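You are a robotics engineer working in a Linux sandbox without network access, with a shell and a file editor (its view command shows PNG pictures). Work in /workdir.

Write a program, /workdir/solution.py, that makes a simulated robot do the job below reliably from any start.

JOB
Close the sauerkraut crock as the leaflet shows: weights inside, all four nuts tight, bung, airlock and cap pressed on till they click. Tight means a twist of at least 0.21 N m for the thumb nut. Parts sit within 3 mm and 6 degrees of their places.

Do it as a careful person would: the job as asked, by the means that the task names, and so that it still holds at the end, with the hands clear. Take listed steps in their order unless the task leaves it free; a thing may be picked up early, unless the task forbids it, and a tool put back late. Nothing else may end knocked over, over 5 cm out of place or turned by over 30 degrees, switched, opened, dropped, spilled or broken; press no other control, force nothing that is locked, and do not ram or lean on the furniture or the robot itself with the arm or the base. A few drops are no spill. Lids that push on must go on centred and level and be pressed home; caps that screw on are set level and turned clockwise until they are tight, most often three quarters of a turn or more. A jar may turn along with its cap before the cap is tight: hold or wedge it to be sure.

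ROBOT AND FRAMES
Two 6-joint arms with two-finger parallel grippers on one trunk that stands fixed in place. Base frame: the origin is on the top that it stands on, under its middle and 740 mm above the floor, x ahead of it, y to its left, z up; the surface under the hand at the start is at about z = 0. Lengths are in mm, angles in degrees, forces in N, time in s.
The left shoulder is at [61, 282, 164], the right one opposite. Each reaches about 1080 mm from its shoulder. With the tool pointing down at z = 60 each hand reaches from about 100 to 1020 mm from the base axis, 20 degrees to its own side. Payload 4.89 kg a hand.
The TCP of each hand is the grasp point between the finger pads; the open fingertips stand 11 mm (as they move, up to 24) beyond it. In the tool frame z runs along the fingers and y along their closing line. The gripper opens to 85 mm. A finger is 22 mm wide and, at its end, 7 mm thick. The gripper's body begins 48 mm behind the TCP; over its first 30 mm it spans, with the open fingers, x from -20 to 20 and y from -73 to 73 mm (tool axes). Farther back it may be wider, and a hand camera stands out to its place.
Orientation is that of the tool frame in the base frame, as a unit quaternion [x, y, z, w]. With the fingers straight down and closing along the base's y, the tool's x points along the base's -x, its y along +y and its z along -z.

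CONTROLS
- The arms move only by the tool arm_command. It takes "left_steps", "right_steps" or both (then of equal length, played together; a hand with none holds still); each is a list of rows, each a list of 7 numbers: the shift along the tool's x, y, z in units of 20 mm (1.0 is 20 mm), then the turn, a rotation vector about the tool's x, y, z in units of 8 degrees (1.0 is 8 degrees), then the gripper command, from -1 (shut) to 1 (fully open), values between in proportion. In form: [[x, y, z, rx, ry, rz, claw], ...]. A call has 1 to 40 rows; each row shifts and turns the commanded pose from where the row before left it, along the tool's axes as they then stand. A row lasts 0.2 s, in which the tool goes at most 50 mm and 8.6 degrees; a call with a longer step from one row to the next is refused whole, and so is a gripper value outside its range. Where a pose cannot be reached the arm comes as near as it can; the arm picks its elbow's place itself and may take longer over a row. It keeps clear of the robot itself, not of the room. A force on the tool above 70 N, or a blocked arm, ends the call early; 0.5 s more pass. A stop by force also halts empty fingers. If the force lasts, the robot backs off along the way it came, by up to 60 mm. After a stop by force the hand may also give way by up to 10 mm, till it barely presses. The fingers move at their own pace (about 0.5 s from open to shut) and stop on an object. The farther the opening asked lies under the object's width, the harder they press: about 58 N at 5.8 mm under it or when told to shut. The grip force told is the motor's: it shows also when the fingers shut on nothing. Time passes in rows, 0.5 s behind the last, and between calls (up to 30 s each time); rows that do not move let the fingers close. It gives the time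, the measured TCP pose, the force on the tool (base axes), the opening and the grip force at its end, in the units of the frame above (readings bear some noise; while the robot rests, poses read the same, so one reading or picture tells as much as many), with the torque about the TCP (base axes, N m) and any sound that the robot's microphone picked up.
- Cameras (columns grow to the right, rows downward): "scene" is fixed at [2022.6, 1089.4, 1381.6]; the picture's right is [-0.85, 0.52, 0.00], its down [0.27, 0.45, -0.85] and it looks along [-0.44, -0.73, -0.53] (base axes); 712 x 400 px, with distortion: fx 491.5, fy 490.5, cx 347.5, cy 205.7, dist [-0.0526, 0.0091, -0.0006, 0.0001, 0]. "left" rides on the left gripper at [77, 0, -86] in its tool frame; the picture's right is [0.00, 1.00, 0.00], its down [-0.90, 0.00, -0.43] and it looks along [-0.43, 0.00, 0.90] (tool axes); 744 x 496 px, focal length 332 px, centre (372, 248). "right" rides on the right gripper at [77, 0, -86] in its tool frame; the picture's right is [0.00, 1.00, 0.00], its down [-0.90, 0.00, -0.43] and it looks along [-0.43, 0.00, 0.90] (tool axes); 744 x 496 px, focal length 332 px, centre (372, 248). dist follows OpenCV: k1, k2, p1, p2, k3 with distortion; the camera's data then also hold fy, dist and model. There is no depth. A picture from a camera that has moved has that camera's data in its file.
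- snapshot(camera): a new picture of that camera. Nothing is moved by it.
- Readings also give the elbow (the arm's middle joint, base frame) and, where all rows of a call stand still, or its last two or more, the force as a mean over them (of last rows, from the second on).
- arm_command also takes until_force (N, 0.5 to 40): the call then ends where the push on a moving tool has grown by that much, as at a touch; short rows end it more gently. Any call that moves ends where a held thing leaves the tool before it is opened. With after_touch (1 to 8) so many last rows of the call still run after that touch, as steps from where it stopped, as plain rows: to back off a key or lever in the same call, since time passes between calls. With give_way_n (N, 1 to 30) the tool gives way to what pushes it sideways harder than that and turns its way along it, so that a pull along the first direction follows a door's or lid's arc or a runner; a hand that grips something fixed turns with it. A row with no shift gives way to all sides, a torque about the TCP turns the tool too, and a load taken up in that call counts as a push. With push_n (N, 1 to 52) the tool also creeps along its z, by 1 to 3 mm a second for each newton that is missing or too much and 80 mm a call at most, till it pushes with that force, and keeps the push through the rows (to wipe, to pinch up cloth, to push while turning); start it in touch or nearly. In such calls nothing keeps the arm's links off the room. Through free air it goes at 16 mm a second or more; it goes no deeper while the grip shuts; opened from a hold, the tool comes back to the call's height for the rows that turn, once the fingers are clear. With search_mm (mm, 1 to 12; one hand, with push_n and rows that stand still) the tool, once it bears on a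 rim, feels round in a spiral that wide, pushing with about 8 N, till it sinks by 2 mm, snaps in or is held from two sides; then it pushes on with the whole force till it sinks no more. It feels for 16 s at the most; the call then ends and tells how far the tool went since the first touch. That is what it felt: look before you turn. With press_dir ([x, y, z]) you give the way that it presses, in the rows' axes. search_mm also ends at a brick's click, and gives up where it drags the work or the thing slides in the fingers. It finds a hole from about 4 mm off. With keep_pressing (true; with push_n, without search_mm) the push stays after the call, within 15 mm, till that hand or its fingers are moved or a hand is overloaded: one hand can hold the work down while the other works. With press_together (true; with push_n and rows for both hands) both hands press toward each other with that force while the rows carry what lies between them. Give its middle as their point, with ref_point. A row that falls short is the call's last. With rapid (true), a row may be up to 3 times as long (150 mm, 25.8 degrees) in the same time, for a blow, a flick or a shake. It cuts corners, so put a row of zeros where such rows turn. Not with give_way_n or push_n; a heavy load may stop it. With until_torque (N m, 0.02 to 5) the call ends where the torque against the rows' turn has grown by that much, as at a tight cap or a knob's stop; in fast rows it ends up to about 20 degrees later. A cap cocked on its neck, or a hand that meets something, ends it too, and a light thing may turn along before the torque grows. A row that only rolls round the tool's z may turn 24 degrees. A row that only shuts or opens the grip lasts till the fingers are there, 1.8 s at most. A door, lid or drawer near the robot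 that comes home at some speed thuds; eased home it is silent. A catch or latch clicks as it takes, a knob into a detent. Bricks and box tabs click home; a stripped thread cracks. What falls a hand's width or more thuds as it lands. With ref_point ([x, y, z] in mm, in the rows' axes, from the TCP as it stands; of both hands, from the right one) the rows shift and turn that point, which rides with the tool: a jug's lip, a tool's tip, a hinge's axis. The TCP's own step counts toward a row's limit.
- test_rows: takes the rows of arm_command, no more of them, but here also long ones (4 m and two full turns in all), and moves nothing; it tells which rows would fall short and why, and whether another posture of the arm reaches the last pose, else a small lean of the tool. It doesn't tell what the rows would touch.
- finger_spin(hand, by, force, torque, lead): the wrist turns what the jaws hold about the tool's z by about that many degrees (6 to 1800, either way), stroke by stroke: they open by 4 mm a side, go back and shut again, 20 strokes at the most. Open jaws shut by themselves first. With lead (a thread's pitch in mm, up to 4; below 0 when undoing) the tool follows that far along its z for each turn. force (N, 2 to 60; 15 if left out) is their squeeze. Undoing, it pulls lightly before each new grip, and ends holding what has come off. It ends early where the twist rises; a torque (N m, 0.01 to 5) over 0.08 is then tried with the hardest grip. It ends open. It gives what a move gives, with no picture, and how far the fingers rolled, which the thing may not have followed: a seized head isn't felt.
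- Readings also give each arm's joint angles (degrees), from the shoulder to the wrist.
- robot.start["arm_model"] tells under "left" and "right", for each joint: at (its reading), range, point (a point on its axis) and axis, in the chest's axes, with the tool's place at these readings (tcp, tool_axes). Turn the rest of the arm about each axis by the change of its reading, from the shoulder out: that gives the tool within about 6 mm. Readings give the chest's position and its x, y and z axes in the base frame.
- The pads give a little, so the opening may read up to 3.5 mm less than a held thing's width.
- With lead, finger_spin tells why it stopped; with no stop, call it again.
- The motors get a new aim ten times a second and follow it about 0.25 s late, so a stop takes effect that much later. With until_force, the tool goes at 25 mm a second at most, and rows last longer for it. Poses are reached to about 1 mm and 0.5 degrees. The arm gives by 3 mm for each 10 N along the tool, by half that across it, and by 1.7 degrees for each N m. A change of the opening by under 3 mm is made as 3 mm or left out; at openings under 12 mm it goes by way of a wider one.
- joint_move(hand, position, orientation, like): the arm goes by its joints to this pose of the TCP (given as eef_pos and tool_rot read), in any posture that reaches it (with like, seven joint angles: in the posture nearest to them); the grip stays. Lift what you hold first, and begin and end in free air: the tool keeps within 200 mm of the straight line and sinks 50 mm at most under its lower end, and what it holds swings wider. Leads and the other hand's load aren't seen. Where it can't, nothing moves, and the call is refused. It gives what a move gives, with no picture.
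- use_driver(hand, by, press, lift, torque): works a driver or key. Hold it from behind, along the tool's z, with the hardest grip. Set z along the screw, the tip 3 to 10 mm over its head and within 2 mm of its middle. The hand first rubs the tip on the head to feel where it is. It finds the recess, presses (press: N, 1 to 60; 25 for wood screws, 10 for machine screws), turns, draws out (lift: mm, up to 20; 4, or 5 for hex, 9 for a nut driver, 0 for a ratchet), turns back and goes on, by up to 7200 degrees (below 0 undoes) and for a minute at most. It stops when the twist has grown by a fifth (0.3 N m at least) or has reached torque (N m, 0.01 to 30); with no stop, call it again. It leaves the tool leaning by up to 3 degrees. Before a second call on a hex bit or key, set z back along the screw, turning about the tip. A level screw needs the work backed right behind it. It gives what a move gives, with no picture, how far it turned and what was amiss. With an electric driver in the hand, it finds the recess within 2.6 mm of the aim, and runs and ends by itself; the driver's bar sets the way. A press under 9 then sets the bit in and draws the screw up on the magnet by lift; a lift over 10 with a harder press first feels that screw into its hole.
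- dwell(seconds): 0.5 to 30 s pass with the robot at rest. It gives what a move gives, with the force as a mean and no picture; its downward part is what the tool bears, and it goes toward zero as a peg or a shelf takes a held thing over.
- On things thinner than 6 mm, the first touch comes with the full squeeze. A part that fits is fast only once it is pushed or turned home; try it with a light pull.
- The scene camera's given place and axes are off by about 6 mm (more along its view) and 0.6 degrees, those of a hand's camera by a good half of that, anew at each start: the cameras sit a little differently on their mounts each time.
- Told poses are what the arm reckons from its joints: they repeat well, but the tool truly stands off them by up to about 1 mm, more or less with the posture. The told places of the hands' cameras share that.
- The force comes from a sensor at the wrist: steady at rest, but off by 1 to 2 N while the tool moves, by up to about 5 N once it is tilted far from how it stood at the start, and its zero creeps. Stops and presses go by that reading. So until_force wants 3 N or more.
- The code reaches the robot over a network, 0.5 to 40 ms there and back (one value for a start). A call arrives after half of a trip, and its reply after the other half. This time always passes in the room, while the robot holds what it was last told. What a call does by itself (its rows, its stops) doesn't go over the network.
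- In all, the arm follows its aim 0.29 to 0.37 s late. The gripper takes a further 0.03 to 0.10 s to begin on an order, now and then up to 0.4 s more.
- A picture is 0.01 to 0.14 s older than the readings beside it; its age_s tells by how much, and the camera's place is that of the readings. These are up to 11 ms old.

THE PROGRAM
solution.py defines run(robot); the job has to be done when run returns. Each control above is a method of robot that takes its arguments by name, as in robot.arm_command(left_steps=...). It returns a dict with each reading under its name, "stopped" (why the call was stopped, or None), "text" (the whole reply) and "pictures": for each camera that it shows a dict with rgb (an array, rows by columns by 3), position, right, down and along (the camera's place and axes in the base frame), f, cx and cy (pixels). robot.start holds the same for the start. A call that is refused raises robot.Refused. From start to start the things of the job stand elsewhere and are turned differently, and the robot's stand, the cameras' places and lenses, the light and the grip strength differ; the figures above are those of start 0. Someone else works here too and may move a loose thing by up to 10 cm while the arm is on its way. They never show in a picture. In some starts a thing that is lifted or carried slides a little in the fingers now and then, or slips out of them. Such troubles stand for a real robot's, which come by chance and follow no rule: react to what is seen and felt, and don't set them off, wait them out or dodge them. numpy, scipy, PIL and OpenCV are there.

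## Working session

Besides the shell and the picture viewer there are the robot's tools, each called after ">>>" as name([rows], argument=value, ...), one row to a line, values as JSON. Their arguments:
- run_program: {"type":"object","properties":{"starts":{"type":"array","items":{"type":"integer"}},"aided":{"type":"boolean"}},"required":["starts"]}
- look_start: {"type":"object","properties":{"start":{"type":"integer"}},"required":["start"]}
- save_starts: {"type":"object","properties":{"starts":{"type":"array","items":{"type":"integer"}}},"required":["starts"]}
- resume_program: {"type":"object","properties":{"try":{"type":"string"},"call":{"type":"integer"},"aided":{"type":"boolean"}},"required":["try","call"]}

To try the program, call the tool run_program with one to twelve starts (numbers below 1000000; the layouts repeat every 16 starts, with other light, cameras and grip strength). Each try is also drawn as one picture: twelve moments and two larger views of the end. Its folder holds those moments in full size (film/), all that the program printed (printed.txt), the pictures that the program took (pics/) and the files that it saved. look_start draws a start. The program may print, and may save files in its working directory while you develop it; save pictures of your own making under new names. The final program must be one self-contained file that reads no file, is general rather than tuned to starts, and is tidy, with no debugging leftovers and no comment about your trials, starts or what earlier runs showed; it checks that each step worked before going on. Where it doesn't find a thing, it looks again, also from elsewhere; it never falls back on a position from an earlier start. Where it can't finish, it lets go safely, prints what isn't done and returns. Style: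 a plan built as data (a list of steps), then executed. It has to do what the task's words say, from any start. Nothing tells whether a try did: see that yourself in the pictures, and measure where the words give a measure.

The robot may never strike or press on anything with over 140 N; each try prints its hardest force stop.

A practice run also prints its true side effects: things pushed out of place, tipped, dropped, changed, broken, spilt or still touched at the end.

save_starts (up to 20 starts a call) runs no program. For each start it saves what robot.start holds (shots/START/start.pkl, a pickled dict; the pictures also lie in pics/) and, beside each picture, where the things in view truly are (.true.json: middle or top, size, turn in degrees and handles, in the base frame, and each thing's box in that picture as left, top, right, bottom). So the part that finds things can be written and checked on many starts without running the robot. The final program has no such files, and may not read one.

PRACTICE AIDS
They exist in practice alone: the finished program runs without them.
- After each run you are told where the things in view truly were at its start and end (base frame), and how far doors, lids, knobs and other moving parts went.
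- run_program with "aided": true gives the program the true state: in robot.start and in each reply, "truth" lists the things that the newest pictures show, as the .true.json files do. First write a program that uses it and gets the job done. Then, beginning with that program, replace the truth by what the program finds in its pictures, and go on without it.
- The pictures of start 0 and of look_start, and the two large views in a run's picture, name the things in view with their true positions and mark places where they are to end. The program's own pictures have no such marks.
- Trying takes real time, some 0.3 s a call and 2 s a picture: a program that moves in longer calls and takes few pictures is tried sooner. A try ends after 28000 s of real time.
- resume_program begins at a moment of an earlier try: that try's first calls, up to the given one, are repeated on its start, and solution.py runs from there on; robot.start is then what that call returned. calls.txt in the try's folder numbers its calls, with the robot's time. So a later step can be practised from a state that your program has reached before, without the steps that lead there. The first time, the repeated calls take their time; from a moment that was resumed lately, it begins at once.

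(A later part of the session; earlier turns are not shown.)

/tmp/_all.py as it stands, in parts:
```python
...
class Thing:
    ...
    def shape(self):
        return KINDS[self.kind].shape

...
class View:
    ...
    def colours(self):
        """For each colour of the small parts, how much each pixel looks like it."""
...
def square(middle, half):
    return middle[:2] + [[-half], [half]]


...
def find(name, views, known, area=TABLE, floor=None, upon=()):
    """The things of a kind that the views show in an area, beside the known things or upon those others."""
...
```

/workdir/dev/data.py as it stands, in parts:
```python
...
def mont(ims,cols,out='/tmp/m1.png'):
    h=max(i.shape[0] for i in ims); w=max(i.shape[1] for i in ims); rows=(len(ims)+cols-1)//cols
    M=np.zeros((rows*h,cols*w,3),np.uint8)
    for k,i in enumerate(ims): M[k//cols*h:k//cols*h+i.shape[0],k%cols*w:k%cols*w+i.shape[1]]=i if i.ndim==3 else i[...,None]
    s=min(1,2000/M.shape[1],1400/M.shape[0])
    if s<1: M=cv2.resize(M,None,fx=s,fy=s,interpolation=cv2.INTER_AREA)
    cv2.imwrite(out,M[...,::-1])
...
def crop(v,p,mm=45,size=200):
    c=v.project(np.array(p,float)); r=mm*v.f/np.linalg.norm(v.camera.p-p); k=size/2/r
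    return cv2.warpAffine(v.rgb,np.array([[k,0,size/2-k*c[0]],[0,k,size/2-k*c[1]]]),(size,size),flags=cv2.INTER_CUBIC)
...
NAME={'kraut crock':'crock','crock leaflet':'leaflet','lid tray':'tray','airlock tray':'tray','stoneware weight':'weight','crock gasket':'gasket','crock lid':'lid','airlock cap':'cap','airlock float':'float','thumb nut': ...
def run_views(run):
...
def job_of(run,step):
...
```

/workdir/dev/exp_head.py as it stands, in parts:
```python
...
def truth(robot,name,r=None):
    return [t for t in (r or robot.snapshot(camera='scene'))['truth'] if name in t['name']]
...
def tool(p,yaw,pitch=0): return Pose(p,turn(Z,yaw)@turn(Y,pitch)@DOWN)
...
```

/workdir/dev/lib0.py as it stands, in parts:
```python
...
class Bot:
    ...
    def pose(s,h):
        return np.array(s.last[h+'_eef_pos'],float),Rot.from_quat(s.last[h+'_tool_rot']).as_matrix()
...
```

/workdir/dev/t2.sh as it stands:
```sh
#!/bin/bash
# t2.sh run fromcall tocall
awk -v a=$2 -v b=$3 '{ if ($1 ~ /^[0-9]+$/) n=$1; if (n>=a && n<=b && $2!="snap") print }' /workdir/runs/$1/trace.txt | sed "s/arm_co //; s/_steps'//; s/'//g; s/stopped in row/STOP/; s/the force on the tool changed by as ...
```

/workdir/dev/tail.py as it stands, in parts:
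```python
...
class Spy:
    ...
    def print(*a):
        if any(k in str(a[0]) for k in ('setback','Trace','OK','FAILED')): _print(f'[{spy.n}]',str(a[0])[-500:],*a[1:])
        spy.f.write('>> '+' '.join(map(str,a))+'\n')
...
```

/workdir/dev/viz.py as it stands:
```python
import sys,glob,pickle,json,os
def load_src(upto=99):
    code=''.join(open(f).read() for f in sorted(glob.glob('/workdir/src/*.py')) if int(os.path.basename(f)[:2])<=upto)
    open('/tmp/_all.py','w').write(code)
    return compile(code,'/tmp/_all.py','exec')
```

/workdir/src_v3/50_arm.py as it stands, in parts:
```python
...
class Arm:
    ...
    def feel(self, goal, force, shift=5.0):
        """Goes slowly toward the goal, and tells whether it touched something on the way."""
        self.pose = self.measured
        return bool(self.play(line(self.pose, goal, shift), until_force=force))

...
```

```bash
cd /workdir; grep -h "S bung" runs/021_start*/trace.txt; echo; dev/t2.sh 021_start33 378 400 170; echo ......; dev/t2.sh 021_start33 420 440 170
```

```text
   S bung [450.2 227.9  15.5] yaw 1 tilt 0 0.67
   S bung [353.6 199.8  11.5] yaw -1 tilt 0 0.70
   S bung [438.2 158.6  15.5] yaw 2 tilt 0 0.75
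   S bung [405.7 155.2  15.5] yaw -0 tilt 0 0.57
   S bung [451.4 203.4  15.5] yaw 1 tilt 0 0.67
   S bung [406.4 345.   15.5] yaw 1 tilt 0 0.70
   S bung [368.2 147.6  11.5] yaw -0 tilt 0 0.76
   S bung [415.  122.2  15.5] yaw 4 tilt 0 0.78
   S bung [411.6 268.8  15.5] yaw 1 tilt 0 0.73
   S bung [374.9 278.6  11.5] yaw -0 tilt 0 0.71
   S bung [367.9 165.7  11.5] yaw 2 tilt 0 0.74
   S bung [470.1 165.4  15.5] yaw 2 tilt 0 0.76

379 {left: 15} p=[515.2,62.5,244.8] w=85.2 g=0.0 [0.8,1.1,1.0] 
>>   track lid [-0.7  0.2  0.2] (0.55) 1
>>   nut: off by [-0.3  0.4 -1.2],tilt 0.0,turn 0.0 (0.67)
381 {left: 15} p=[663.2,91.9,245.1] w=85.2 g=0.0 [0.4,1.0,1.0] 
383 {left: 15} p=[677.4,99.6,244.8] w=85.2 g=0.0 [0.3,1.3,1.1] 
>>   track lid [ 0.8  0.1 -0. ] (0.56) 1
>>   nut: off by [-0.8  0.1 -1.4],tilt 0.0,turn 0.0 (0.81)
==== step 11 at call 384
>> press the bung into the lid
>>   costs [0.5]
385 {left: 11} p=[449.7,227.0,203.1] w=85.2 g=0.0 [1.4,1.2,0.7] 
387 {left: 19,uf: 8} p=[450.5,227.7,112.9] w=85.2 g=0.0 [1.0,1.1,0.7] 
>>   recognised (array([450.5,227.2,  4. ]),5.81619201445632e-07,0.8434131254170065)
389 {left: 1} p=[450.5,226.7,111.7] w=85.2 g=0.1 [0.9,1.4,1.0] 
390 {left: 1} p=[450.5,226.7,111.7] w=42.4 g=0.1 [0.9,1.2,0.9] 
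391 {left: 18,uf: 5} p=[450.1,226.6,41.1] w=42.4 g=0.1 [0.7,0.9,1.1] 
392 {left: 1} p=[450.3,226.6,41.7] w=30.0 g=5.4 [0.9,1.4,1.0] STOP 1 (left hand): the held thing left the tool
>>   gripped [ 0.1  0.2 -0.   0.   0.  -0.2] (0.47)
394 {left: 4,uf: 20} p=[450.2,226.7,59.0] w=28.0 g=0.0 [0.6,1.5,0.6] STOP 4 (left hand): the held thing left the tool
>>   setback: the bung slipped out of the fingers
395 {left: 1} p=[450.2,226.6,64.6] w=28.0 g=0.2 [0.6,1.2,0.5] 
396 {left: 20} p=[290.1,310.1,649.9] w=28.0 g=0.1 [0.7,1.4,1.1] 
397 {left: 10} p=[421.1,220.8,399.6] w=28.0 g=0.1 [-0.2,1.2,0.8] 
398 {left: 1} p=[421.0,220.9,399.7] w=85.2 g=0.0 [0.2,0.5,0.6] 
400 {left: 10} p=[550.8,220.3,409.5] w=85.2 g=0.0 [0.5,1.0,0.9] 
......
>>   bung: off by [-142.2  157.1 -152.5],tilt 0.0,turn 0.0 (0.57)
>>   costs [0.8]
421 {right: 13} p=[451.5,226.8,203.3] w=84.8 g=0.0 [1.0,-0.9,-0.4] 
423 {right: 19,uf: 8} p=[450.5,227.1,111.4] w=84.8 g=0.0 [0.2,-1.0,0.5] 
>>   recognised (array([451.1,245.3, 14.2]),67.99999975847885,0.46498458234124423)
425 {right: 2} p=[448.9,208.0,111.3] w=84.8 g=0.1 [0.0,-0.7,-0.4] 
426 {right: 1} p=[448.7,208.5,111.8] w=42.0 g=0.0 [0.0,-0.7,-0.2] 
427 {right: 18,uf: 5} p=[449.5,218.3,41.9] w=42.0 g=0.0 [0.7,-1.0,0.3] 
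428 {right: 1} p=[449.5,218.3,42.4] w=29.2 g=5.4 [0.6,-0.8,1.6] 
>>   gripped [ 0.1  1.3 -0.   0.  -0.  -0.7] (0.33)
430 {right: 4,uf: 20} p=[449.2,215.8,60.4] w=29.2 g=5.4 [0.1,-0.7,-0.8] 
      T rubber bung [450.0,224.0,34.0] yaw -136.0 tilt 0 z [22.0,45.0]
431 {right: 6} p=[448.2,209.3,109.7] w=29.2 g=5.4 [0.2,-1.5,-0.5] 
      T rubber bung [449.0,218.0,83.0] yaw -136.0 tilt 0 z [71.0,95.0]
432 {right: 32} p=[607.8,41.2,230.2] w=29.2 g=5.9 [-1.8,-1.1,1.7] 
      T rubber bung [598.0,60.0,212.0] yaw 51.0 tilt 68 z [186.0,237.0]
434 {right: 2} p=[599.0,57.0,221.0] w=29.2 g=5.8 [-1.0,-1.7,1.5] 
      T rubber bung [590.0,76.0,202.0] yaw 51.0 tilt 68 z [177.0,228.0]
>>   in hand [ 6.7  0.1 -4.  -0.   0.  -0. ] (0.26)
>>   setback: the bung sits badly in the fingers
436 {right: 28} p=[447.4,208.6,232.3] w=29.2 g=5.2 [0.8,-1.2,0.3] 
      T rubber bung [449.0,217.0,205.0] yaw -136.0 tilt 0 z [194.0,217.0]
437 {right: 25,uf: 5} p=[448.1,208.6,111.4] w=29.2 g=5.7 [0.3,-0.9,0.5] 
438 {right: 25,uf: 4} p=[449.2,218.1,41.5] w=28.8 g=4.9 [-0.1,-0.6,0.0] STOP 25 (right hand): touch
439 {right: 1} p=[449.1,218.3,42.4] w=41.6 g=0.0 [0.2,-0.6,0.0] 
440 {right: 6} p=[447.8,208.1,111.4] w=41.6 g=0.0 [0.2,-0.8,-0.1] 
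```

```bash
cd /workdir; for s in 33 34 35 36 38 39 40 42 43 44 46 47; do echo "== $s"; grep -m1 "T rubber bung" runs/021_start$s/trace.txt; grep "S bung" runs/021_start$s/trace.txt; grep "setback" runs/021_start$s/trace.txt | uniq -c; done
```

```text
== 33
      T rubber bung [451.0, 227.0, 16.0] yaw -135.0 tilt 0 z [4.0, 27.0]
   S bung [450.2 227.9  15.5] yaw 1 tilt 0 0.67
      1 >>   setback: the bung slipped out of the fingers
      3 >>   setback: the bung sits badly in the fingers
      1 >>   setback: the fingers missed the float
== 34
      T rubber bung [353.0, 200.0, 12.0] yaw -51.0 tilt 0 z [0.0, 23.0]
   S bung [353.6 199.8  11.5] yaw -1 tilt 0 0.70
      1 >>   setback: the cap is not home
== 35
      T rubber bung [438.0, 159.0, 16.0] yaw 160.0 tilt 0 z [4.0, 27.0]
   S bung [438.2 158.6  15.5] yaw 2 tilt 0 0.75
      1 >>   setback: the cup is not where it was
== 36
      T rubber bung [405.0, 156.0, 16.0] yaw -39.0 tilt 0 z [4.0, 27.0]
   S bung [405.7 155.2  15.5] yaw -0 tilt 0 0.57
      1 >>   setback: the fingers missed the bung
      2 >>   setback: the cup does not go to its place
== 38
      T rubber bung [451.0, 204.0, 16.0] yaw 120.0 tilt 0 z [4.0, 27.0]
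   S bung [451.4 203.4  15.5] yaw 1 tilt 0 0.67
      1 >>   setback: the fingers missed the nut
      5 >>   setback: the float cannot reach its place as it is held
== 39
      T rubber bung [405.0, 345.0, 16.0] yaw -80.0 tilt 0 z [4.0, 27.0]
   S bung [406.4 345.   15.5] yaw 1 tilt 0 0.70
== 40
      T rubber bung [368.0, 148.0, 12.0] yaw 32.0 tilt 0 z [0.0, 23.0]
   S bung [368.2 147.6  11.5] yaw -0 tilt 0 0.76
      3 >>   setback: the float cannot reach its place as it is held
== 42
      T rubber bung [416.0, 122.0, 16.0] yaw -83.0 tilt 0 z [4.0, 27.0]
   S bung [415.  122.2  15.5] yaw 4 tilt 0 0.78
      1 >>   setback: the bung sits badly in the fingers
== 43
      T rubber bung [411.0, 269.0, 16.0] yaw -159.0 tilt 0 z [4.0, 27.0]
   S bung [411.6 268.8  15.5] yaw 1 tilt 0 0.73
== 44
      T rubber bung [376.0, 277.0, 12.0] yaw -95.0 tilt 0 z [0.0, 23.0]
   S bung [374.9 278.6  11.5] yaw -0 tilt 0 0.71
      1 >>   setback: the bung slipped out of the fingers
      1 >>   setback: the float cannot reach its place as it is held
== 46
      T rubber bung [367.0, 165.0, 12.0] yaw -174.0 tilt 0 z [0.0, 23.0]
   S bung [367.9 165.7  11.5] yaw 2 tilt 0 0.74
      1 >>   setback: the fingers missed the bung
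== 47
      T rubber bung [470.0, 165.0, 16.0] yaw 90.0 tilt 0 z [4.0, 27.0]
   S bung [470.1 165.4  15.5] yaw 2 tilt 0 0.76
      5 >>   setback: the cup is not where it was
```

```bash
cd /workdir; for s in 33 34 35 36 38 39 40 42 43 44 46 47; do echo "== $s"; awk '/press the bung/{f=1} /press the airlock cup/{f=0} f' runs/021_start$s/trace.txt | grep -A9 "recognised" | grep -v snap | grep -E "recognised|w=(2|3)[0-9]\.|setback|gripped" | head -6 | sed "s/arm_co //; s/_steps'//; s/'//g; s/stopped in row/STOP/; s/; the commanded pose.*//; s/until_force/uf/; s/ F=\[/ [/; s/, /,/g; s/ t=[0-9.]*//" | cut -c1-150; done
```

```text
== 33
>>   recognised (array([450.5,227.2,  4. ]),5.81619201445632e-07,0.8434131254170065)
392 {left: 1} p=[450.3,226.6,41.7] w=30.0 g=5.4 [0.9,1.4,1.0] STOP 1 (left hand): the held thing left the tool
>>   gripped [ 0.1  0.2 -0.   0.   0.  -0.2] (0.47)
394 {left: 4,uf: 20} p=[450.2,226.7,59.0] w=28.0 g=0.0 [0.6,1.5,0.6] STOP 4 (left hand): the held thing left the tool
>>   setback: the bung slipped out of the fingers
395 {left: 1} p=[450.2,226.6,64.6] w=28.0 g=0.2 [0.6,1.2,0.5] 
== 34
>>   recognised (array([353.3,200.5,  0. ]),2.87466093034533e-07,0.7249728989053359)
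397 {left: 1} p=[353.1,200.6,37.7] w=29.7 g=7.3 [0.5,0.5,1.1] 
>>   gripped [ 0.6 -0.1 -0.   0.  -0.  -0.5] (0.47)
399 {left: 4,uf: 20} p=[353.4,200.4,56.7] w=29.7 g=7.0 [0.8,0.5,-1.3] 
400 {left: 5} p=[352.7,200.4,106.8] w=29.7 g=7.0 [0.3,0.8,-0.8] 
== 35
>>   recognised (array([438.4,158.6,  4. ]),4.181393261597554e-07,0.7656451504555002)
387 {left: 1} p=[438.4,158.6,42.3] w=29.5 g=6.0 [-0.5,-0.6,0.9] 
>>   gripped [ 0.4  0.6 -0.   0.   0.  -0.2] (0.46)
389 {left: 4,uf: 20} p=[438.0,158.5,60.7] w=29.5 g=6.2 [0.0,-0.6,-0.8] 
390 {left: 5} p=[437.7,158.5,110.4] w=29.5 g=5.9 [-0.2,-0.8,-0.7] 
== 36
>>   recognised (array([405.4,155. ,  4. ]),4.0474062143520864e-07,0.7969566626808195)
396 {left: 1} p=[404.5,155.1,41.3] w=27.5 g=33.0 [-0.1,0.8,0.9] 
>>   setback: the fingers missed the bung
>>   recognised (array([411.8,172.6, 14.2]),67.99999953240467,0.45221990875443446)
>>   recognised (array([414.5,175.3, 14.2]),67.99999952251471,0.43360723774294413)
436 {right: 1} p=[399.6,147.9,40.5] w=28.8 g=8.9 [0.4,0.9,1.3] 
== 38
>>   recognised (array([451.9,203.5,  4. ]),3.4884042972977623e-07,0.7303100924889977)
424 {left: 1} p=[452.0,203.9,41.5] w=29.7 g=8.2 [-1.3,0.8,0.4] 
>>   gripped [ 0.2 -0.5 -0.  -0.  -0.  -0.1] (0.33)
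426 {left: 4,uf: 20} p=[452.3,203.4,61.5] w=29.7 g=8.0 [-0.9,0.8,-0.8] 
427 {left: 5} p=[451.5,203.6,111.6] w=29.7 g=8.0 [0.2,0.9,0.2] 
== 39
>>   recognised (array([405.8,345.2,  4. ]),3.9877333146784894e-07,0.8106404339773245)
391 {left: 1} p=[405.2,345.3,41.8] w=29.2 g=6.1 [-0.5,-0.2,0.2] 
>>   gripped [ 0.   0.7 -0.  -0.  -0.  -0.5] (0.41)
393 {left: 4,uf: 20} p=[406.1,345.6,61.0] w=29.2 g=6.0 [-0.9,0.3,-1.6] 
394 {left: 5} p=[405.8,345.5,110.9] w=29.2 g=6.0 [-0.3,-0.5,-1.3] 
== 40
>>   recognised (array([368.1,147.8,  0. ]),6.484983171589139e-07,0.8444589072590027)
392 {left: 1} p=[368.8,148.5,38.6] w=29.7 g=7.8 [-0.9,0.6,0.9] 
>>   gripped [ 0.5  0.4 -0.  -0.   0.   0.1] (0.48)
394 {left: 4,uf: 20} p=[367.2,147.9,57.3] w=29.7 g=7.7 [0.2,0.5,-0.5] 
395 {left: 5} p=[367.8,147.7,107.0] w=29.7 g=8.3 [-0.5,0.5,-1.3] 
== 42
>>   recognised (array([425. ,106.3, 14.2]),67.99999959966203,0.42139505121684145)
>>   recognised (array([427.3,102. , 14.2]),68.00000039247016,0.4105961096179293)
394 {left: 1} p=[409.3,132.0,37.4] w=29.6 g=6.9 [1.4,-0.6,1.2] 
>>   gripped [ 0.5 -0.9 -0.  -0.  -0.   0.8] (0.19)
396 {left: 4,uf: 20} p=[403.8,140.4,52.2] w=29.6 g=7.1 [1.0,0.2,-0.5] 
397 {left: 6} p=[387.0,166.2,91.8] w=29.6 g=7.3 [1.1,0.0,0.0] 
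== 43
>>   recognised (array([546.6,270.6, 13.4]),77.41296773538376,0.38739961673670187)
>>   recognised (array([393.6,254.6, 14.2]),67.9999994658141,0.4533392698017005)
>>   recognised (array([411.1,268.1,  4. ]),9.043069989947114e-07,0.7834221753615485)
409 {left: 1} p=[417.3,275.3,43.7] w=29.3 g=6.1 [0.9,0.4,-0.6] 
>>   gripped [ 0.1 -0.  -0.   0.  -0.   0. ] (0.61)
411 {left: 4,uf: 20} p=[424.6,280.9,60.3] w=29.3 g=6.3 [0.7,0.3,-2.1] 
== 44
>>   recognised (array([375.5,277.4,  0. ]),1.2484976692304506e-07,0.7886921756617278)
399 {left: 1} p=[375.6,276.9,36.2] w=30.0 g=4.7 [0.6,0.6,0.4] STOP 1 (left hand): the held thing left the tool
>>   gripped [ 0.9 -0.3 -0.  -0.   0.  -0.9] (0.54)
401 {left: 5,uf: 20} p=[375.4,276.9,51.7] w=27.5 g=0.1 [0.7,1.1,-0.1] STOP 4 (left hand): the held thing left the tool
>>   setback: the bung slipped out of the fingers
402 {left: 1} p=[375.4,276.9,56.8] w=27.5 g=0.0 [0.5,0.9,-0.4] 
== 46
>>   recognised (array([367.5,165.6,  0. ]),8.59354614596471e-07,0.8037596594969951)
388 {left: 1} p=[367.2,165.6,37.4] w=27.9 g=0.0 [-0.1,0.5,1.1] 
>>   setback: the fingers missed the bung
>>   recognised (array([335.7,246.9,  0. ]),5.506709889682943e-07,0.8170996075453972)
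423 {right: 1} p=[335.5,247.1,37.7] w=29.6 g=8.2 [-1.4,-0.3,1.0] 
>>   gripped [-0.1  0.2 -0.   0.  -0.  -0.2] (0.47)
== 47
>>   recognised (array([470.2,165.1,  4. ]),4.391848796686192e-07,0.8092681607592371)
390 {left: 1} p=[470.3,165.6,41.6] w=29.6 g=5.3 [-0.3,0.3,1.8] 
>>   gripped [ 0.5  0.5 -0.  -0.   0.  -0.1] (0.52)
392 {left: 4,uf: 20} p=[470.0,164.9,61.5] w=29.6 g=5.4 [-0.9,-0.5,0.1] 
393 {left: 6} p=[469.8,165.1,111.5] w=29.6 g=6.1 [-0.8,0.2,-0.1] 
```

```bash
cd /workdir; grep -l "rubber bung" shots/0/*.json shots/0/pics/*.json 2>/dev/null | head -2; python3 - <<'E'
import json,glob
f=glob.glob('/workdir/shots/0/**/*scene*.true.json',recursive=True)[0]
d=json.load(open(f))
T=d if isinstance(d,list) else d.get('things',d)
for t in T:
    if any(k in t['name'] for k in ('bung','float','cup','cap')): print(t)
E
ls runs; grep -n "squeeze" src_v1/*.py src_v2/*.py | head
```

```text
shots/0/pics/000_left.true.json
shots/0/pics/000_right.true.json
{'name': 'airlock float', 'centre': [446.0, 423.0, 20.0], 'size': [22.0, 22.0, 31.0], 'yaw': -143.0, 'tilt': 0, 'foot_top_z': [4.0, 35.0], 'box': [597, 309, 605, 319]}
{'name': 'rubber bung', 'centre': [445.0, 202.0, 16.0], 'size': [32.0, 32.0, 23.0], 'yaw': 22.0, 'tilt': 0, 'foot_top_z': [4.0, 27.0], 'box': [552, 278, 560, 286]}
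{'name': 'airlock cup', 'centre': [531.0, 345.0, 21.0], 'size': [34.0, 34.0, 75.0], 'yaw': -153.0, 'tilt': 90, 'foot_top_z': [4.0, 38.0], 'box': [564, 303, 576, 318]}
{'name': 'airlock cap', 'centre': [647.0, 381.0, 10.0], 'size': [41.0, 41.0, 12.0], 'yaw': 90.0, 'tilt': 0, 'foot_top_z': [4.0, 16.0], 'box': [552, 323, 564, 334]}
002_start1
003_start0
004_start0
006_start0
006_start2
007_start0
008_start0
009_start0
010_start0
011_start0
012_start0
013_start0
014_start0
015_start16
015_start17
015_start18
015_start19
015_start20
015_start21
015_start22
015_start23
016_start24
016_start25
016_start26
016_start27
016_start28
016_start29
016_start30
016_start31
017_start0
017_start13
017_start2
017_start9
018_start0
018_start13
018_start2
018_start9
019_start0
019_start13
019_start5
019_start9
020_start11
020_start4
020_start9
021_start33
021_start34
021_start35
021_start36
021_start38
021_start39
021_start40
021_start42
021_start43
021_start44
021_start46
021_start47
src_v1/30_parts.py:18:    squeeze: float = 0.0
src_v1/30_parts.py:58:                 colour="pale", rests=(0, 68, 180), grip=Grip(32, (14,), squeeze=28)),
src_v1/70_job.py:252:        arm.grip(grip.squeeze)
src_v2/30_parts.py:18:    squeeze: float = 0.0
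src_v2/30_parts.py:58:                 colour="pale", rests=(0, 68, 180), grip=Grip(32, (14,), squeeze=28)),
src_v2/70_job.py:290:        arm.grip(grip.squeeze)
```

```bash
cd /workdir; dev/t2.sh 021_start36 388 400 150; echo ....; dev/t2.sh 021_start46 380 392 150; grep -n "T rubber bung" runs/021_start46/trace.txt | head -4; echo ....;  dev/t2.sh 021_start43 388 409 150; echo ....; dev/t2.sh 021_start42 380 398 150
```

```text
>>   track lid [ 0.1 -0.4  0.1] (0.58) 1
>>   nut: off by [ 0.2  0.5 -0.6],tilt 0.0,turn 0.0 (0.78)
==== step 11 at call 388
>> press the bung into the lid
>>   costs [0.5]
389 {left: 10} p=[405.9,156.0,204.9] w=85.2 g=0.0 [-0.1,-0.4,0.0] 
391 {left: 19,uf: 8} p=[406.4,155.4,112.3] w=85.2 g=0.0 [0.6,-0.2,-0.4] 
>>   recognised (array([405.4,155. ,  4. ]),4.0474062143520864e-07,0.7969566626808195)
393 {left: 2} p=[405.0,155.1,111.0] w=85.2 g=0.0 [0.1,-0.9,0.5] 
394 {left: 1} p=[405.1,155.1,110.9] w=42.5 g=0.1 [0.4,-0.6,0.1] 
395 {left: 18,uf: 5} p=[404.3,155.3,40.9] w=42.5 g=0.1 [0.0,0.5,0.0] 
396 {left: 1} p=[404.5,155.1,41.3] w=27.5 g=33.0 [-0.1,0.8,0.9] 
397 {left: 1} p=[404.5,155.1,41.4] w=42.5 g=0.1 [-0.2,0.2,-0.2] 
>>   setback: the fingers missed the bung
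398 {left: 1} p=[404.2,155.2,45.8] w=42.5 g=0.0 [0.6,0.2,-0.5] 
399 {left: 20} p=[291.4,309.1,650.2] w=42.5 g=0.0 [0.0,-0.3,-0.3] 
400 {left: 10} p=[420.4,220.0,398.7] w=42.5 g=0.0 [0.6,0.7,-1.2] 
....
>>   track lid [-0.2  0.3  0.1] (0.56) 1
>>   nut: off by [ 0.2  0.5 -0.9],tilt 0.0,turn 0.0 (0.74)
==== step 11 at call 380
>> press the bung into the lid
>>   costs [0.5]
381 {left: 17} p=[367.7,164.9,204.6] w=85.2 g=0.1 [0.2,0.7,1.1] 
383 {left: 20,uf: 8} p=[368.3,164.7,106.5] w=85.2 g=0.0 [0.3,0.9,1.2] 
>>   recognised (array([367.5,165.6,  0. ]),8.59354614596471e-07,0.8037596594969951)
385 {left: 1} p=[367.6,166.1,107.4] w=85.2 g=0.0 [-0.2,0.5,0.9] 
386 {left: 1} p=[367.5,165.8,107.5] w=42.0 g=0.1 [0.0,0.5,1.3] 
387 {left: 18,uf: 5} p=[367.2,165.6,37.4] w=42.0 g=0.2 [-0.1,0.5,1.3] 
      T rubber bung [335.0,246.0,12.0] yaw -174.0 tilt 0 z [0.0,23.0]
388 {left: 1} p=[367.2,165.6,37.4] w=27.9 g=0.0 [-0.1,0.5,1.1] 
389 {left: 1} p=[367.2,165.6,37.4] w=42.0 g=0.0 [-0.1,0.5,0.8] 
>>   setback: the fingers missed the bung
390 {left: 1} p=[366.8,165.5,41.8] w=42.0 g=0.0 [0.1,0.8,0.6] 
391 {left: 20} p=[290.9,305.2,650.3] w=42.0 g=0.0 [-0.3,0.9,1.0] 
392 {left: 10} p=[419.5,220.0,400.0] w=42.0 g=0.0 [-0.6,0.8,1.9] 
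11:      T rubber bung [367.0, 165.0, 12.0] yaw -174.0 tilt 0 z [0.0, 23.0]
626:      T rubber bung [335.0, 246.0, 12.0] yaw -174.0 tilt 0 z [0.0, 23.0]
671:      T rubber bung [336.0, 246.0, 31.0] yaw -173.0 tilt 0 z [19.0, 42.0]
673:      T rubber bung [335.0, 246.0, 81.0] yaw -173.0 tilt 0 z [69.0, 92.0]
....
388 {left: 14} p=[481.7,155.8,244.6] w=84.7 g=0.1 [-0.4,0.0,-0.5] 
>>   track lid [-0.3  0.2 -0.1] (0.57) 1
>>   nut: off by [ 0.8 -1.  -1.1],tilt 0.0,turn 0.0 (0.77)
390 {left: 14} p=[627.4,97.8,244.6] w=84.7 g=0.1 [-0.7,0.1,-0.1] 
392 {left: 15} p=[641.9,106.7,245.0] w=84.7 g=0.0 [0.0,0.1,-0.3] 
>>   track lid [ 0.7 -0.1  0. ] (0.56) 1
>>   nut: off by [ 0.6 -0.2 -0.9],tilt 0.0,turn 0.0 (0.80)
==== step 11 at call 393
>> press the bung into the lid
>>   costs [0.5]
394 {left: 14} p=[410.5,267.5,205.5] w=84.7 g=0.2 [0.1,-0.1,-0.3] 
396 {left: 19,uf: 8} p=[412.1,269.2,110.8] w=84.7 g=0.0 [0.1,0.3,-0.3] 
>>   recognised (array([546.6,270.6, 13.4]),77.41296773538376,0.38739961673670187)
>>   costs [inf,17.6]
398 {left: 17} p=[547.0,266.8,207.1] w=84.7 g=0.0 [-0.7,0.2,-0.5] 
400 {left: 21,uf: 8} p=[546.6,265.1,103.6] w=84.7 g=0.2 [-0.6,-0.3,-0.6] 
>>   recognised (array([393.6,254.6, 14.2]),67.9999994658141,0.4533392698017005)
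>>   costs [7.6]
402 {left: 26} p=[454.6,300.9,209.6] w=84.7 g=0.2 [1.1,0.2,-2.2] 
404 {left: 24,uf: 8} p=[455.0,301.5,94.2] w=84.7 g=0.1 [0.9,0.6,-2.1] 
>>   recognised (array([411.1,268.1,  4. ]),9.043069989947114e-07,0.7834221753615485)
406 {left: 2} p=[441.7,300.0,104.1] w=84.7 g=0.1 [0.4,0.2,-2.2] 
407 {left: 1} p=[441.7,300.0,104.0] w=41.5 g=0.1 [0.7,0.3,-2.5] 
408 {left: 18,uf: 5} p=[417.2,275.3,43.4] w=41.5 g=0.1 [0.4,0.5,-1.4] 
409 {left: 1} p=[417.3,275.3,43.7] w=29.3 g=6.1 [0.9,0.4,-0.6] 
....
381 {left: 15} p=[378.0,6.0,244.4] w=85.1 g=0.1 [0.8,-0.1,-0.2] 
>>   track lid [-0.1  0.1 -0.3] (0.59) 1
>>   nut: off by [ 0.1 -0.6 -0.4],tilt 0.0,turn 0.0 (0.72)
==== step 11 at call 382
>> press the bung into the lid
>>   costs [0.6]
383 {left: 11} p=[415.7,123.3,205.3] w=85.1 g=0.2 [0.9,-0.1,-0.1] 
385 {left: 19,uf: 8} p=[414.4,121.7,112.0] w=85.1 g=0.1 [0.5,0.0,0.0] 
>>   recognised (array([425. ,106.3, 14.2]),67.99999959966203,0.42139505121684145)
>>   costs [7.7]
387 {left: 13} p=[384.8,172.9,208.1] w=85.1 g=0.1 [1.8,0.4,-0.2] 
389 {left: 24,uf: 8} p=[386.3,172.3,93.0] w=85.1 g=0.1 [1.8,0.1,0.8] 
>>   recognised (array([427.3,102. , 14.2]),68.00000039247016,0.4105961096179293)
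391 {left: 1} p=[386.5,168.1,92.4] w=85.1 g=0.1 [1.4,0.4,0.1] 
392 {left: 1} p=[386.5,168.1,92.3] w=42.0 g=0.0 [1.4,0.2,0.1] 
393 {left: 18,uf: 5} p=[409.3,131.9,37.1] w=42.0 g=0.1 [1.2,0.0,0.1] 
394 {left: 1} p=[409.3,132.0,37.4] w=29.6 g=6.9 [1.4,-0.6,1.2] 
>>   gripped [ 0.5 -0.9 -0.  -0.  -0.   0.8] (0.19)
396 {left: 4,uf: 20} p=[403.8,140.4,52.2] w=29.6 g=7.1 [1.0,0.2,-0.5] 
      T rubber bung [410.0,130.0,30.0] yaw -83.0 tilt 0 z [19.0,42.0]
397 {left: 6} p=[387.0,166.2,91.8] w=29.6 g=7.3 [1.1,0.0,0.0] 
      T rubber bung [394.0,156.0,70.0] yaw -83.0 tilt 0 z [58.0,81.0]
398 {left: 25} p=[474.6,-27.6,245.4] w=29.6 g=6.6 [0.6,0.1,-0.2] 
      T rubber bung [463.0,-38.0,226.0] yaw -10.0 tilt 68 z [202.0,250.0]
```

```bash
cd /workdir; grep -n "T rubber bung" runs/021_start36/trace.txt | head -3; cat > dev/bench_rec.py <<'E'
import sys; sys.path.insert(0,'/workdir/dev')
from data import *
import re,ast
def cases(runs):
    out=[]
    for run in runs:
        L=open(f'/workdir/runs/{run}/trace.txt').read().split('\n'); snaps=[]; step=None; truth={}
        for l in L:
            m=re.match(r'==== step (\d+)',l)
            if m: step=int(m[1])
            m=re.match(r'(\d+) snap',l)
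            if m: snaps.append(int(m[1]))
            m=re.match(r'\s+T (.*?) (\[.*?\]) yaw (\S+) tilt (\S+)',l)
            if m and m[1] in NAME: truth.setdefault(NAME[m[1]],[]).append((np.array(ast.literal_eval(m[2])),float(m[4]) if m[4]!='None' else 0))
            if l.startswith('>>   recognised'):
                kind={2:'weight',3:'weight',4:'gasket',5:'lid',6:'nut',7:'nut',8:'nut',9:'nut',11:'bung',12:'cup',13:'float',14:'cap'}[step]
                out.append((run,step,kind,snaps[-2:],[t for t in truth[kind] if t[0][2]<45],l))
    return out
RUNS=[f'021_start{s}' for s in (33,34,35,36,38,39,40,42,43,44,46,47)]
if __name__=='__main__':
    kinds=sys.argv[1].split(',')
    for run,step,kind,sn,T,l in cases(RUNS):
        if kind not in kinds: continue
        job=job_of(run,step); V=run_views(run); views=[V[n]() for n in sn]
        parts=[t for t in job.others if t.kind==kind]
        part=min(parts,key=lambda t:np.linalg.norm(t.middle-views[1].tool(70*Z)))
        known=[t for t in job.stack+job.others if t is not part]
        import time; t0=time.time()
        found=find(kind,views,known,square(part.middle,140))
        seen=max(found,key=score_of,default=None)
        c=seen.pose(seen.shape.bounds.mean(0)) if seen else np.zeros(3)
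        tr=min(T,key=lambda t:np.linalg.norm(t[0]-c))
        e=np.linalg.norm(c-tr[0]); bad=e>4 or abs(seen.pose.tilt-tr[1])>15
        if bad or '-v' in sys.argv: print(run,kind,sn,'err %.1f'%e,'tilt %.0f/%.0f'%(seen.pose.tilt if seen else -1,tr[1]),'score %.2f'%(seen.score if seen else 0),len(found),'t %.1f'%(time.time()-t0),'BAD'*int(bad))
E
export OMP_NUM_THREADS=1; (python3 dev/bench_rec.py bung,cup -v > /tmp/b1.txt 2>&1 &) ; python3 dev/bench_rec.py nut,float,cap > /tmp/b2.txt 2>&1; sleep 20; cat /tmp/b1.txt /tmp/b2.txt
```

```text
11:      T rubber bung [405.0, 156.0, 16.0] yaw -39.0 tilt 0 z [4.0, 27.0]
687:      T rubber bung [400.0, 149.0, 33.0] yaw -40.0 tilt 0 z [22.0, 45.0]
689:      T rubber bung [391.0, 132.0, 79.0] yaw -40.0 tilt 0 z [67.0, 90.0]
021_start33 bung [386, 388] err 0.8 tilt 0/0 score 0.84 1 t 0.5 
021_start33 bung [422, 424] err 1.4 tilt 0/0 score 0.82 1 t 0.5 
021_start33 bung [468, 470] err 1.8 tilt 0/0 score 0.83 1 t 0.5 
021_start33 bung [514, 516] err 1.8 tilt 0/0 score 0.80 1 t 0.5 
021_start33 bung [560, 562] err 3.6 tilt 51/0 score 0.58 1 t 0.5 BAD
021_start33 cup [603, 605] err 1.0 tilt 0/0 score 0.45 4 t 1.9 
021_start34 bung [391, 393] err 0.8 tilt 0/0 score 0.72 5 t 2.0 
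021_start34 cup [432, 434] err 1.5 tilt 90/90 score 0.67 2 t 0.9 
021_start35 bung [381, 383] err 0.8 tilt 0/0 score 0.77 5 t 2.2 
021_start35 cup [422, 424] err 174.1 tilt 90/90 score 0.16 4 t 1.4 BAD
021_start35 cup [453, 455] err 1.4 tilt 90/90 score 0.50 5 t 1.9 
021_start36 bung [390, 392] err 1.2 tilt 0/0 score 0.80 2 t 1.0 
021_start36 bung [426, 428] err 1.4 tilt 0/0 score 0.84 2 t 1.0 
021_start36 bung [430, 432] err 11.3 tilt 68/0 score 0.43 1 t 0.5 BAD
021_start36 cup [475, 477] err 1.0 tilt 90/90 score 0.66 2 t 1.0 
021_start36 cup [526, 528] err 0.4 tilt 90/90 score 0.68 2 t 0.9 
021_start36 cup [577, 579] err 0.9 tilt 90/90 score 0.75 2 t 1.0 
021_start38 bung [418, 420] err 1.2 tilt 0/0 score 0.73 1 t 0.5 
021_start38 cup [463, 465] err 0.6 tilt 90/90 score 0.71 2 t 0.9 
021_start39 bung [385, 387] err 0.9 tilt 0/0 score 0.81 2 t 1.0 
021_start39 cup [428, 430] err 1.6 tilt 90/90 score 0.65 2 t 1.0 
021_start40 bung [386, 388] err 0.5 tilt 0/0 score 0.84 3 t 1.6 
021_start40 cup [428, 430] err 1.3 tilt 90/90 score 0.63 2 t 1.0 
021_start42 bung [384, 386] err 7.9 tilt 68/0 score 0.42 2 t 1.0 BAD
021_start42 bung [388, 390] err 12.6 tilt 68/0 score 0.41 2 t 1.0 BAD
021_start42 bung [435, 437] err 1.0 tilt 0/0 score 0.76 2 t 1.1 
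021_start42 cup [475, 477] err 0.6 tilt 90/90 score 0.66 2 t 1.0 
021_start43 bung [395, 397] err 135.9 tilt 77/0 score 0.39 4 t 1.9 BAD
021_start43 bung [399, 401] err 12.1 tilt 68/0 score 0.47 3 t 1.2 BAD
021_start43 bung [403, 405] err 9.5 tilt 68/0 score 0.40 2 t 1.0 BAD
021_start43 cup [446, 448] err 1.1 tilt 90/90 score 0.68 2 t 1.0 
021_start44 bung [393, 395] err 0.8 tilt 0/0 score 0.79 4 t 1.8 
021_start44 bung [429, 431] err 1.7 tilt 0/0 score 0.80 2 t 0.9 
021_start44 cup [473, 475] err 2.9 tilt 89/90 score 0.56 2 t 1.0 
021_start46 bung [382, 384] err 0.9 tilt 0/0 score 0.80 4 t 2.1 
021_start46 bung [417, 419] err 1.3 tilt 0/0 score 0.82 5 t 2.6 
021_start46 cup [460, 462] err 2.9 tilt 90/90 score 0.43 2 t 1.0 
021_start47 bung [384, 386] err 0.5 tilt 0/0 score 0.81 4 t 2.1 
021_start47 cup [427, 429] err 133.0 tilt 90/90 score 0.19 4 t 1.9 BAD
021_start47 cup [456, 458] err 138.4 tilt 90/90 score 0.22 4 t 1.8 BAD
021_start47 cup [485, 487] err 138.0 tilt 90/90 score 0.21 4 t 2.0 BAD
021_start47 cup [514, 516] err 138.1 tilt 90/90 score 0.19 4 t 2.0 BAD
021_start47 cup [543, 545] err 138.2 tilt 90/90 score 0.22 4 t 1.9 BAD
```

```bash
cd /workdir; cat > dev/t_glare.py <<'E'
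import sys; sys.path.insert(0,'/workdir/dev')
from data import *
ims=[]
for run,sn,p in (('021_start42',(384,386),(416,122,16)),('021_start43',(395,397),(411,269,16)),('021_start33',(422,424),(451,227,16)),('021_start36',(430,432),(405,156,16))):
    V=run_views(run)
    for n in sn:
        v=V[n](); ims.append(crop(v,np.array(p,float),70,330))
    for n in sn:
        v=V[n](); v.colours; keep=v.rgb; v.rgb=np.uint8(255*np.dstack([v.colours['pale']]*3)); ims.append(crop(v,np.array(p,float),70,330))
mont(ims,4)
E
export OMP_NUM_THREADS=1; python3 dev/t_glare.py
```

```text
(no output)
```

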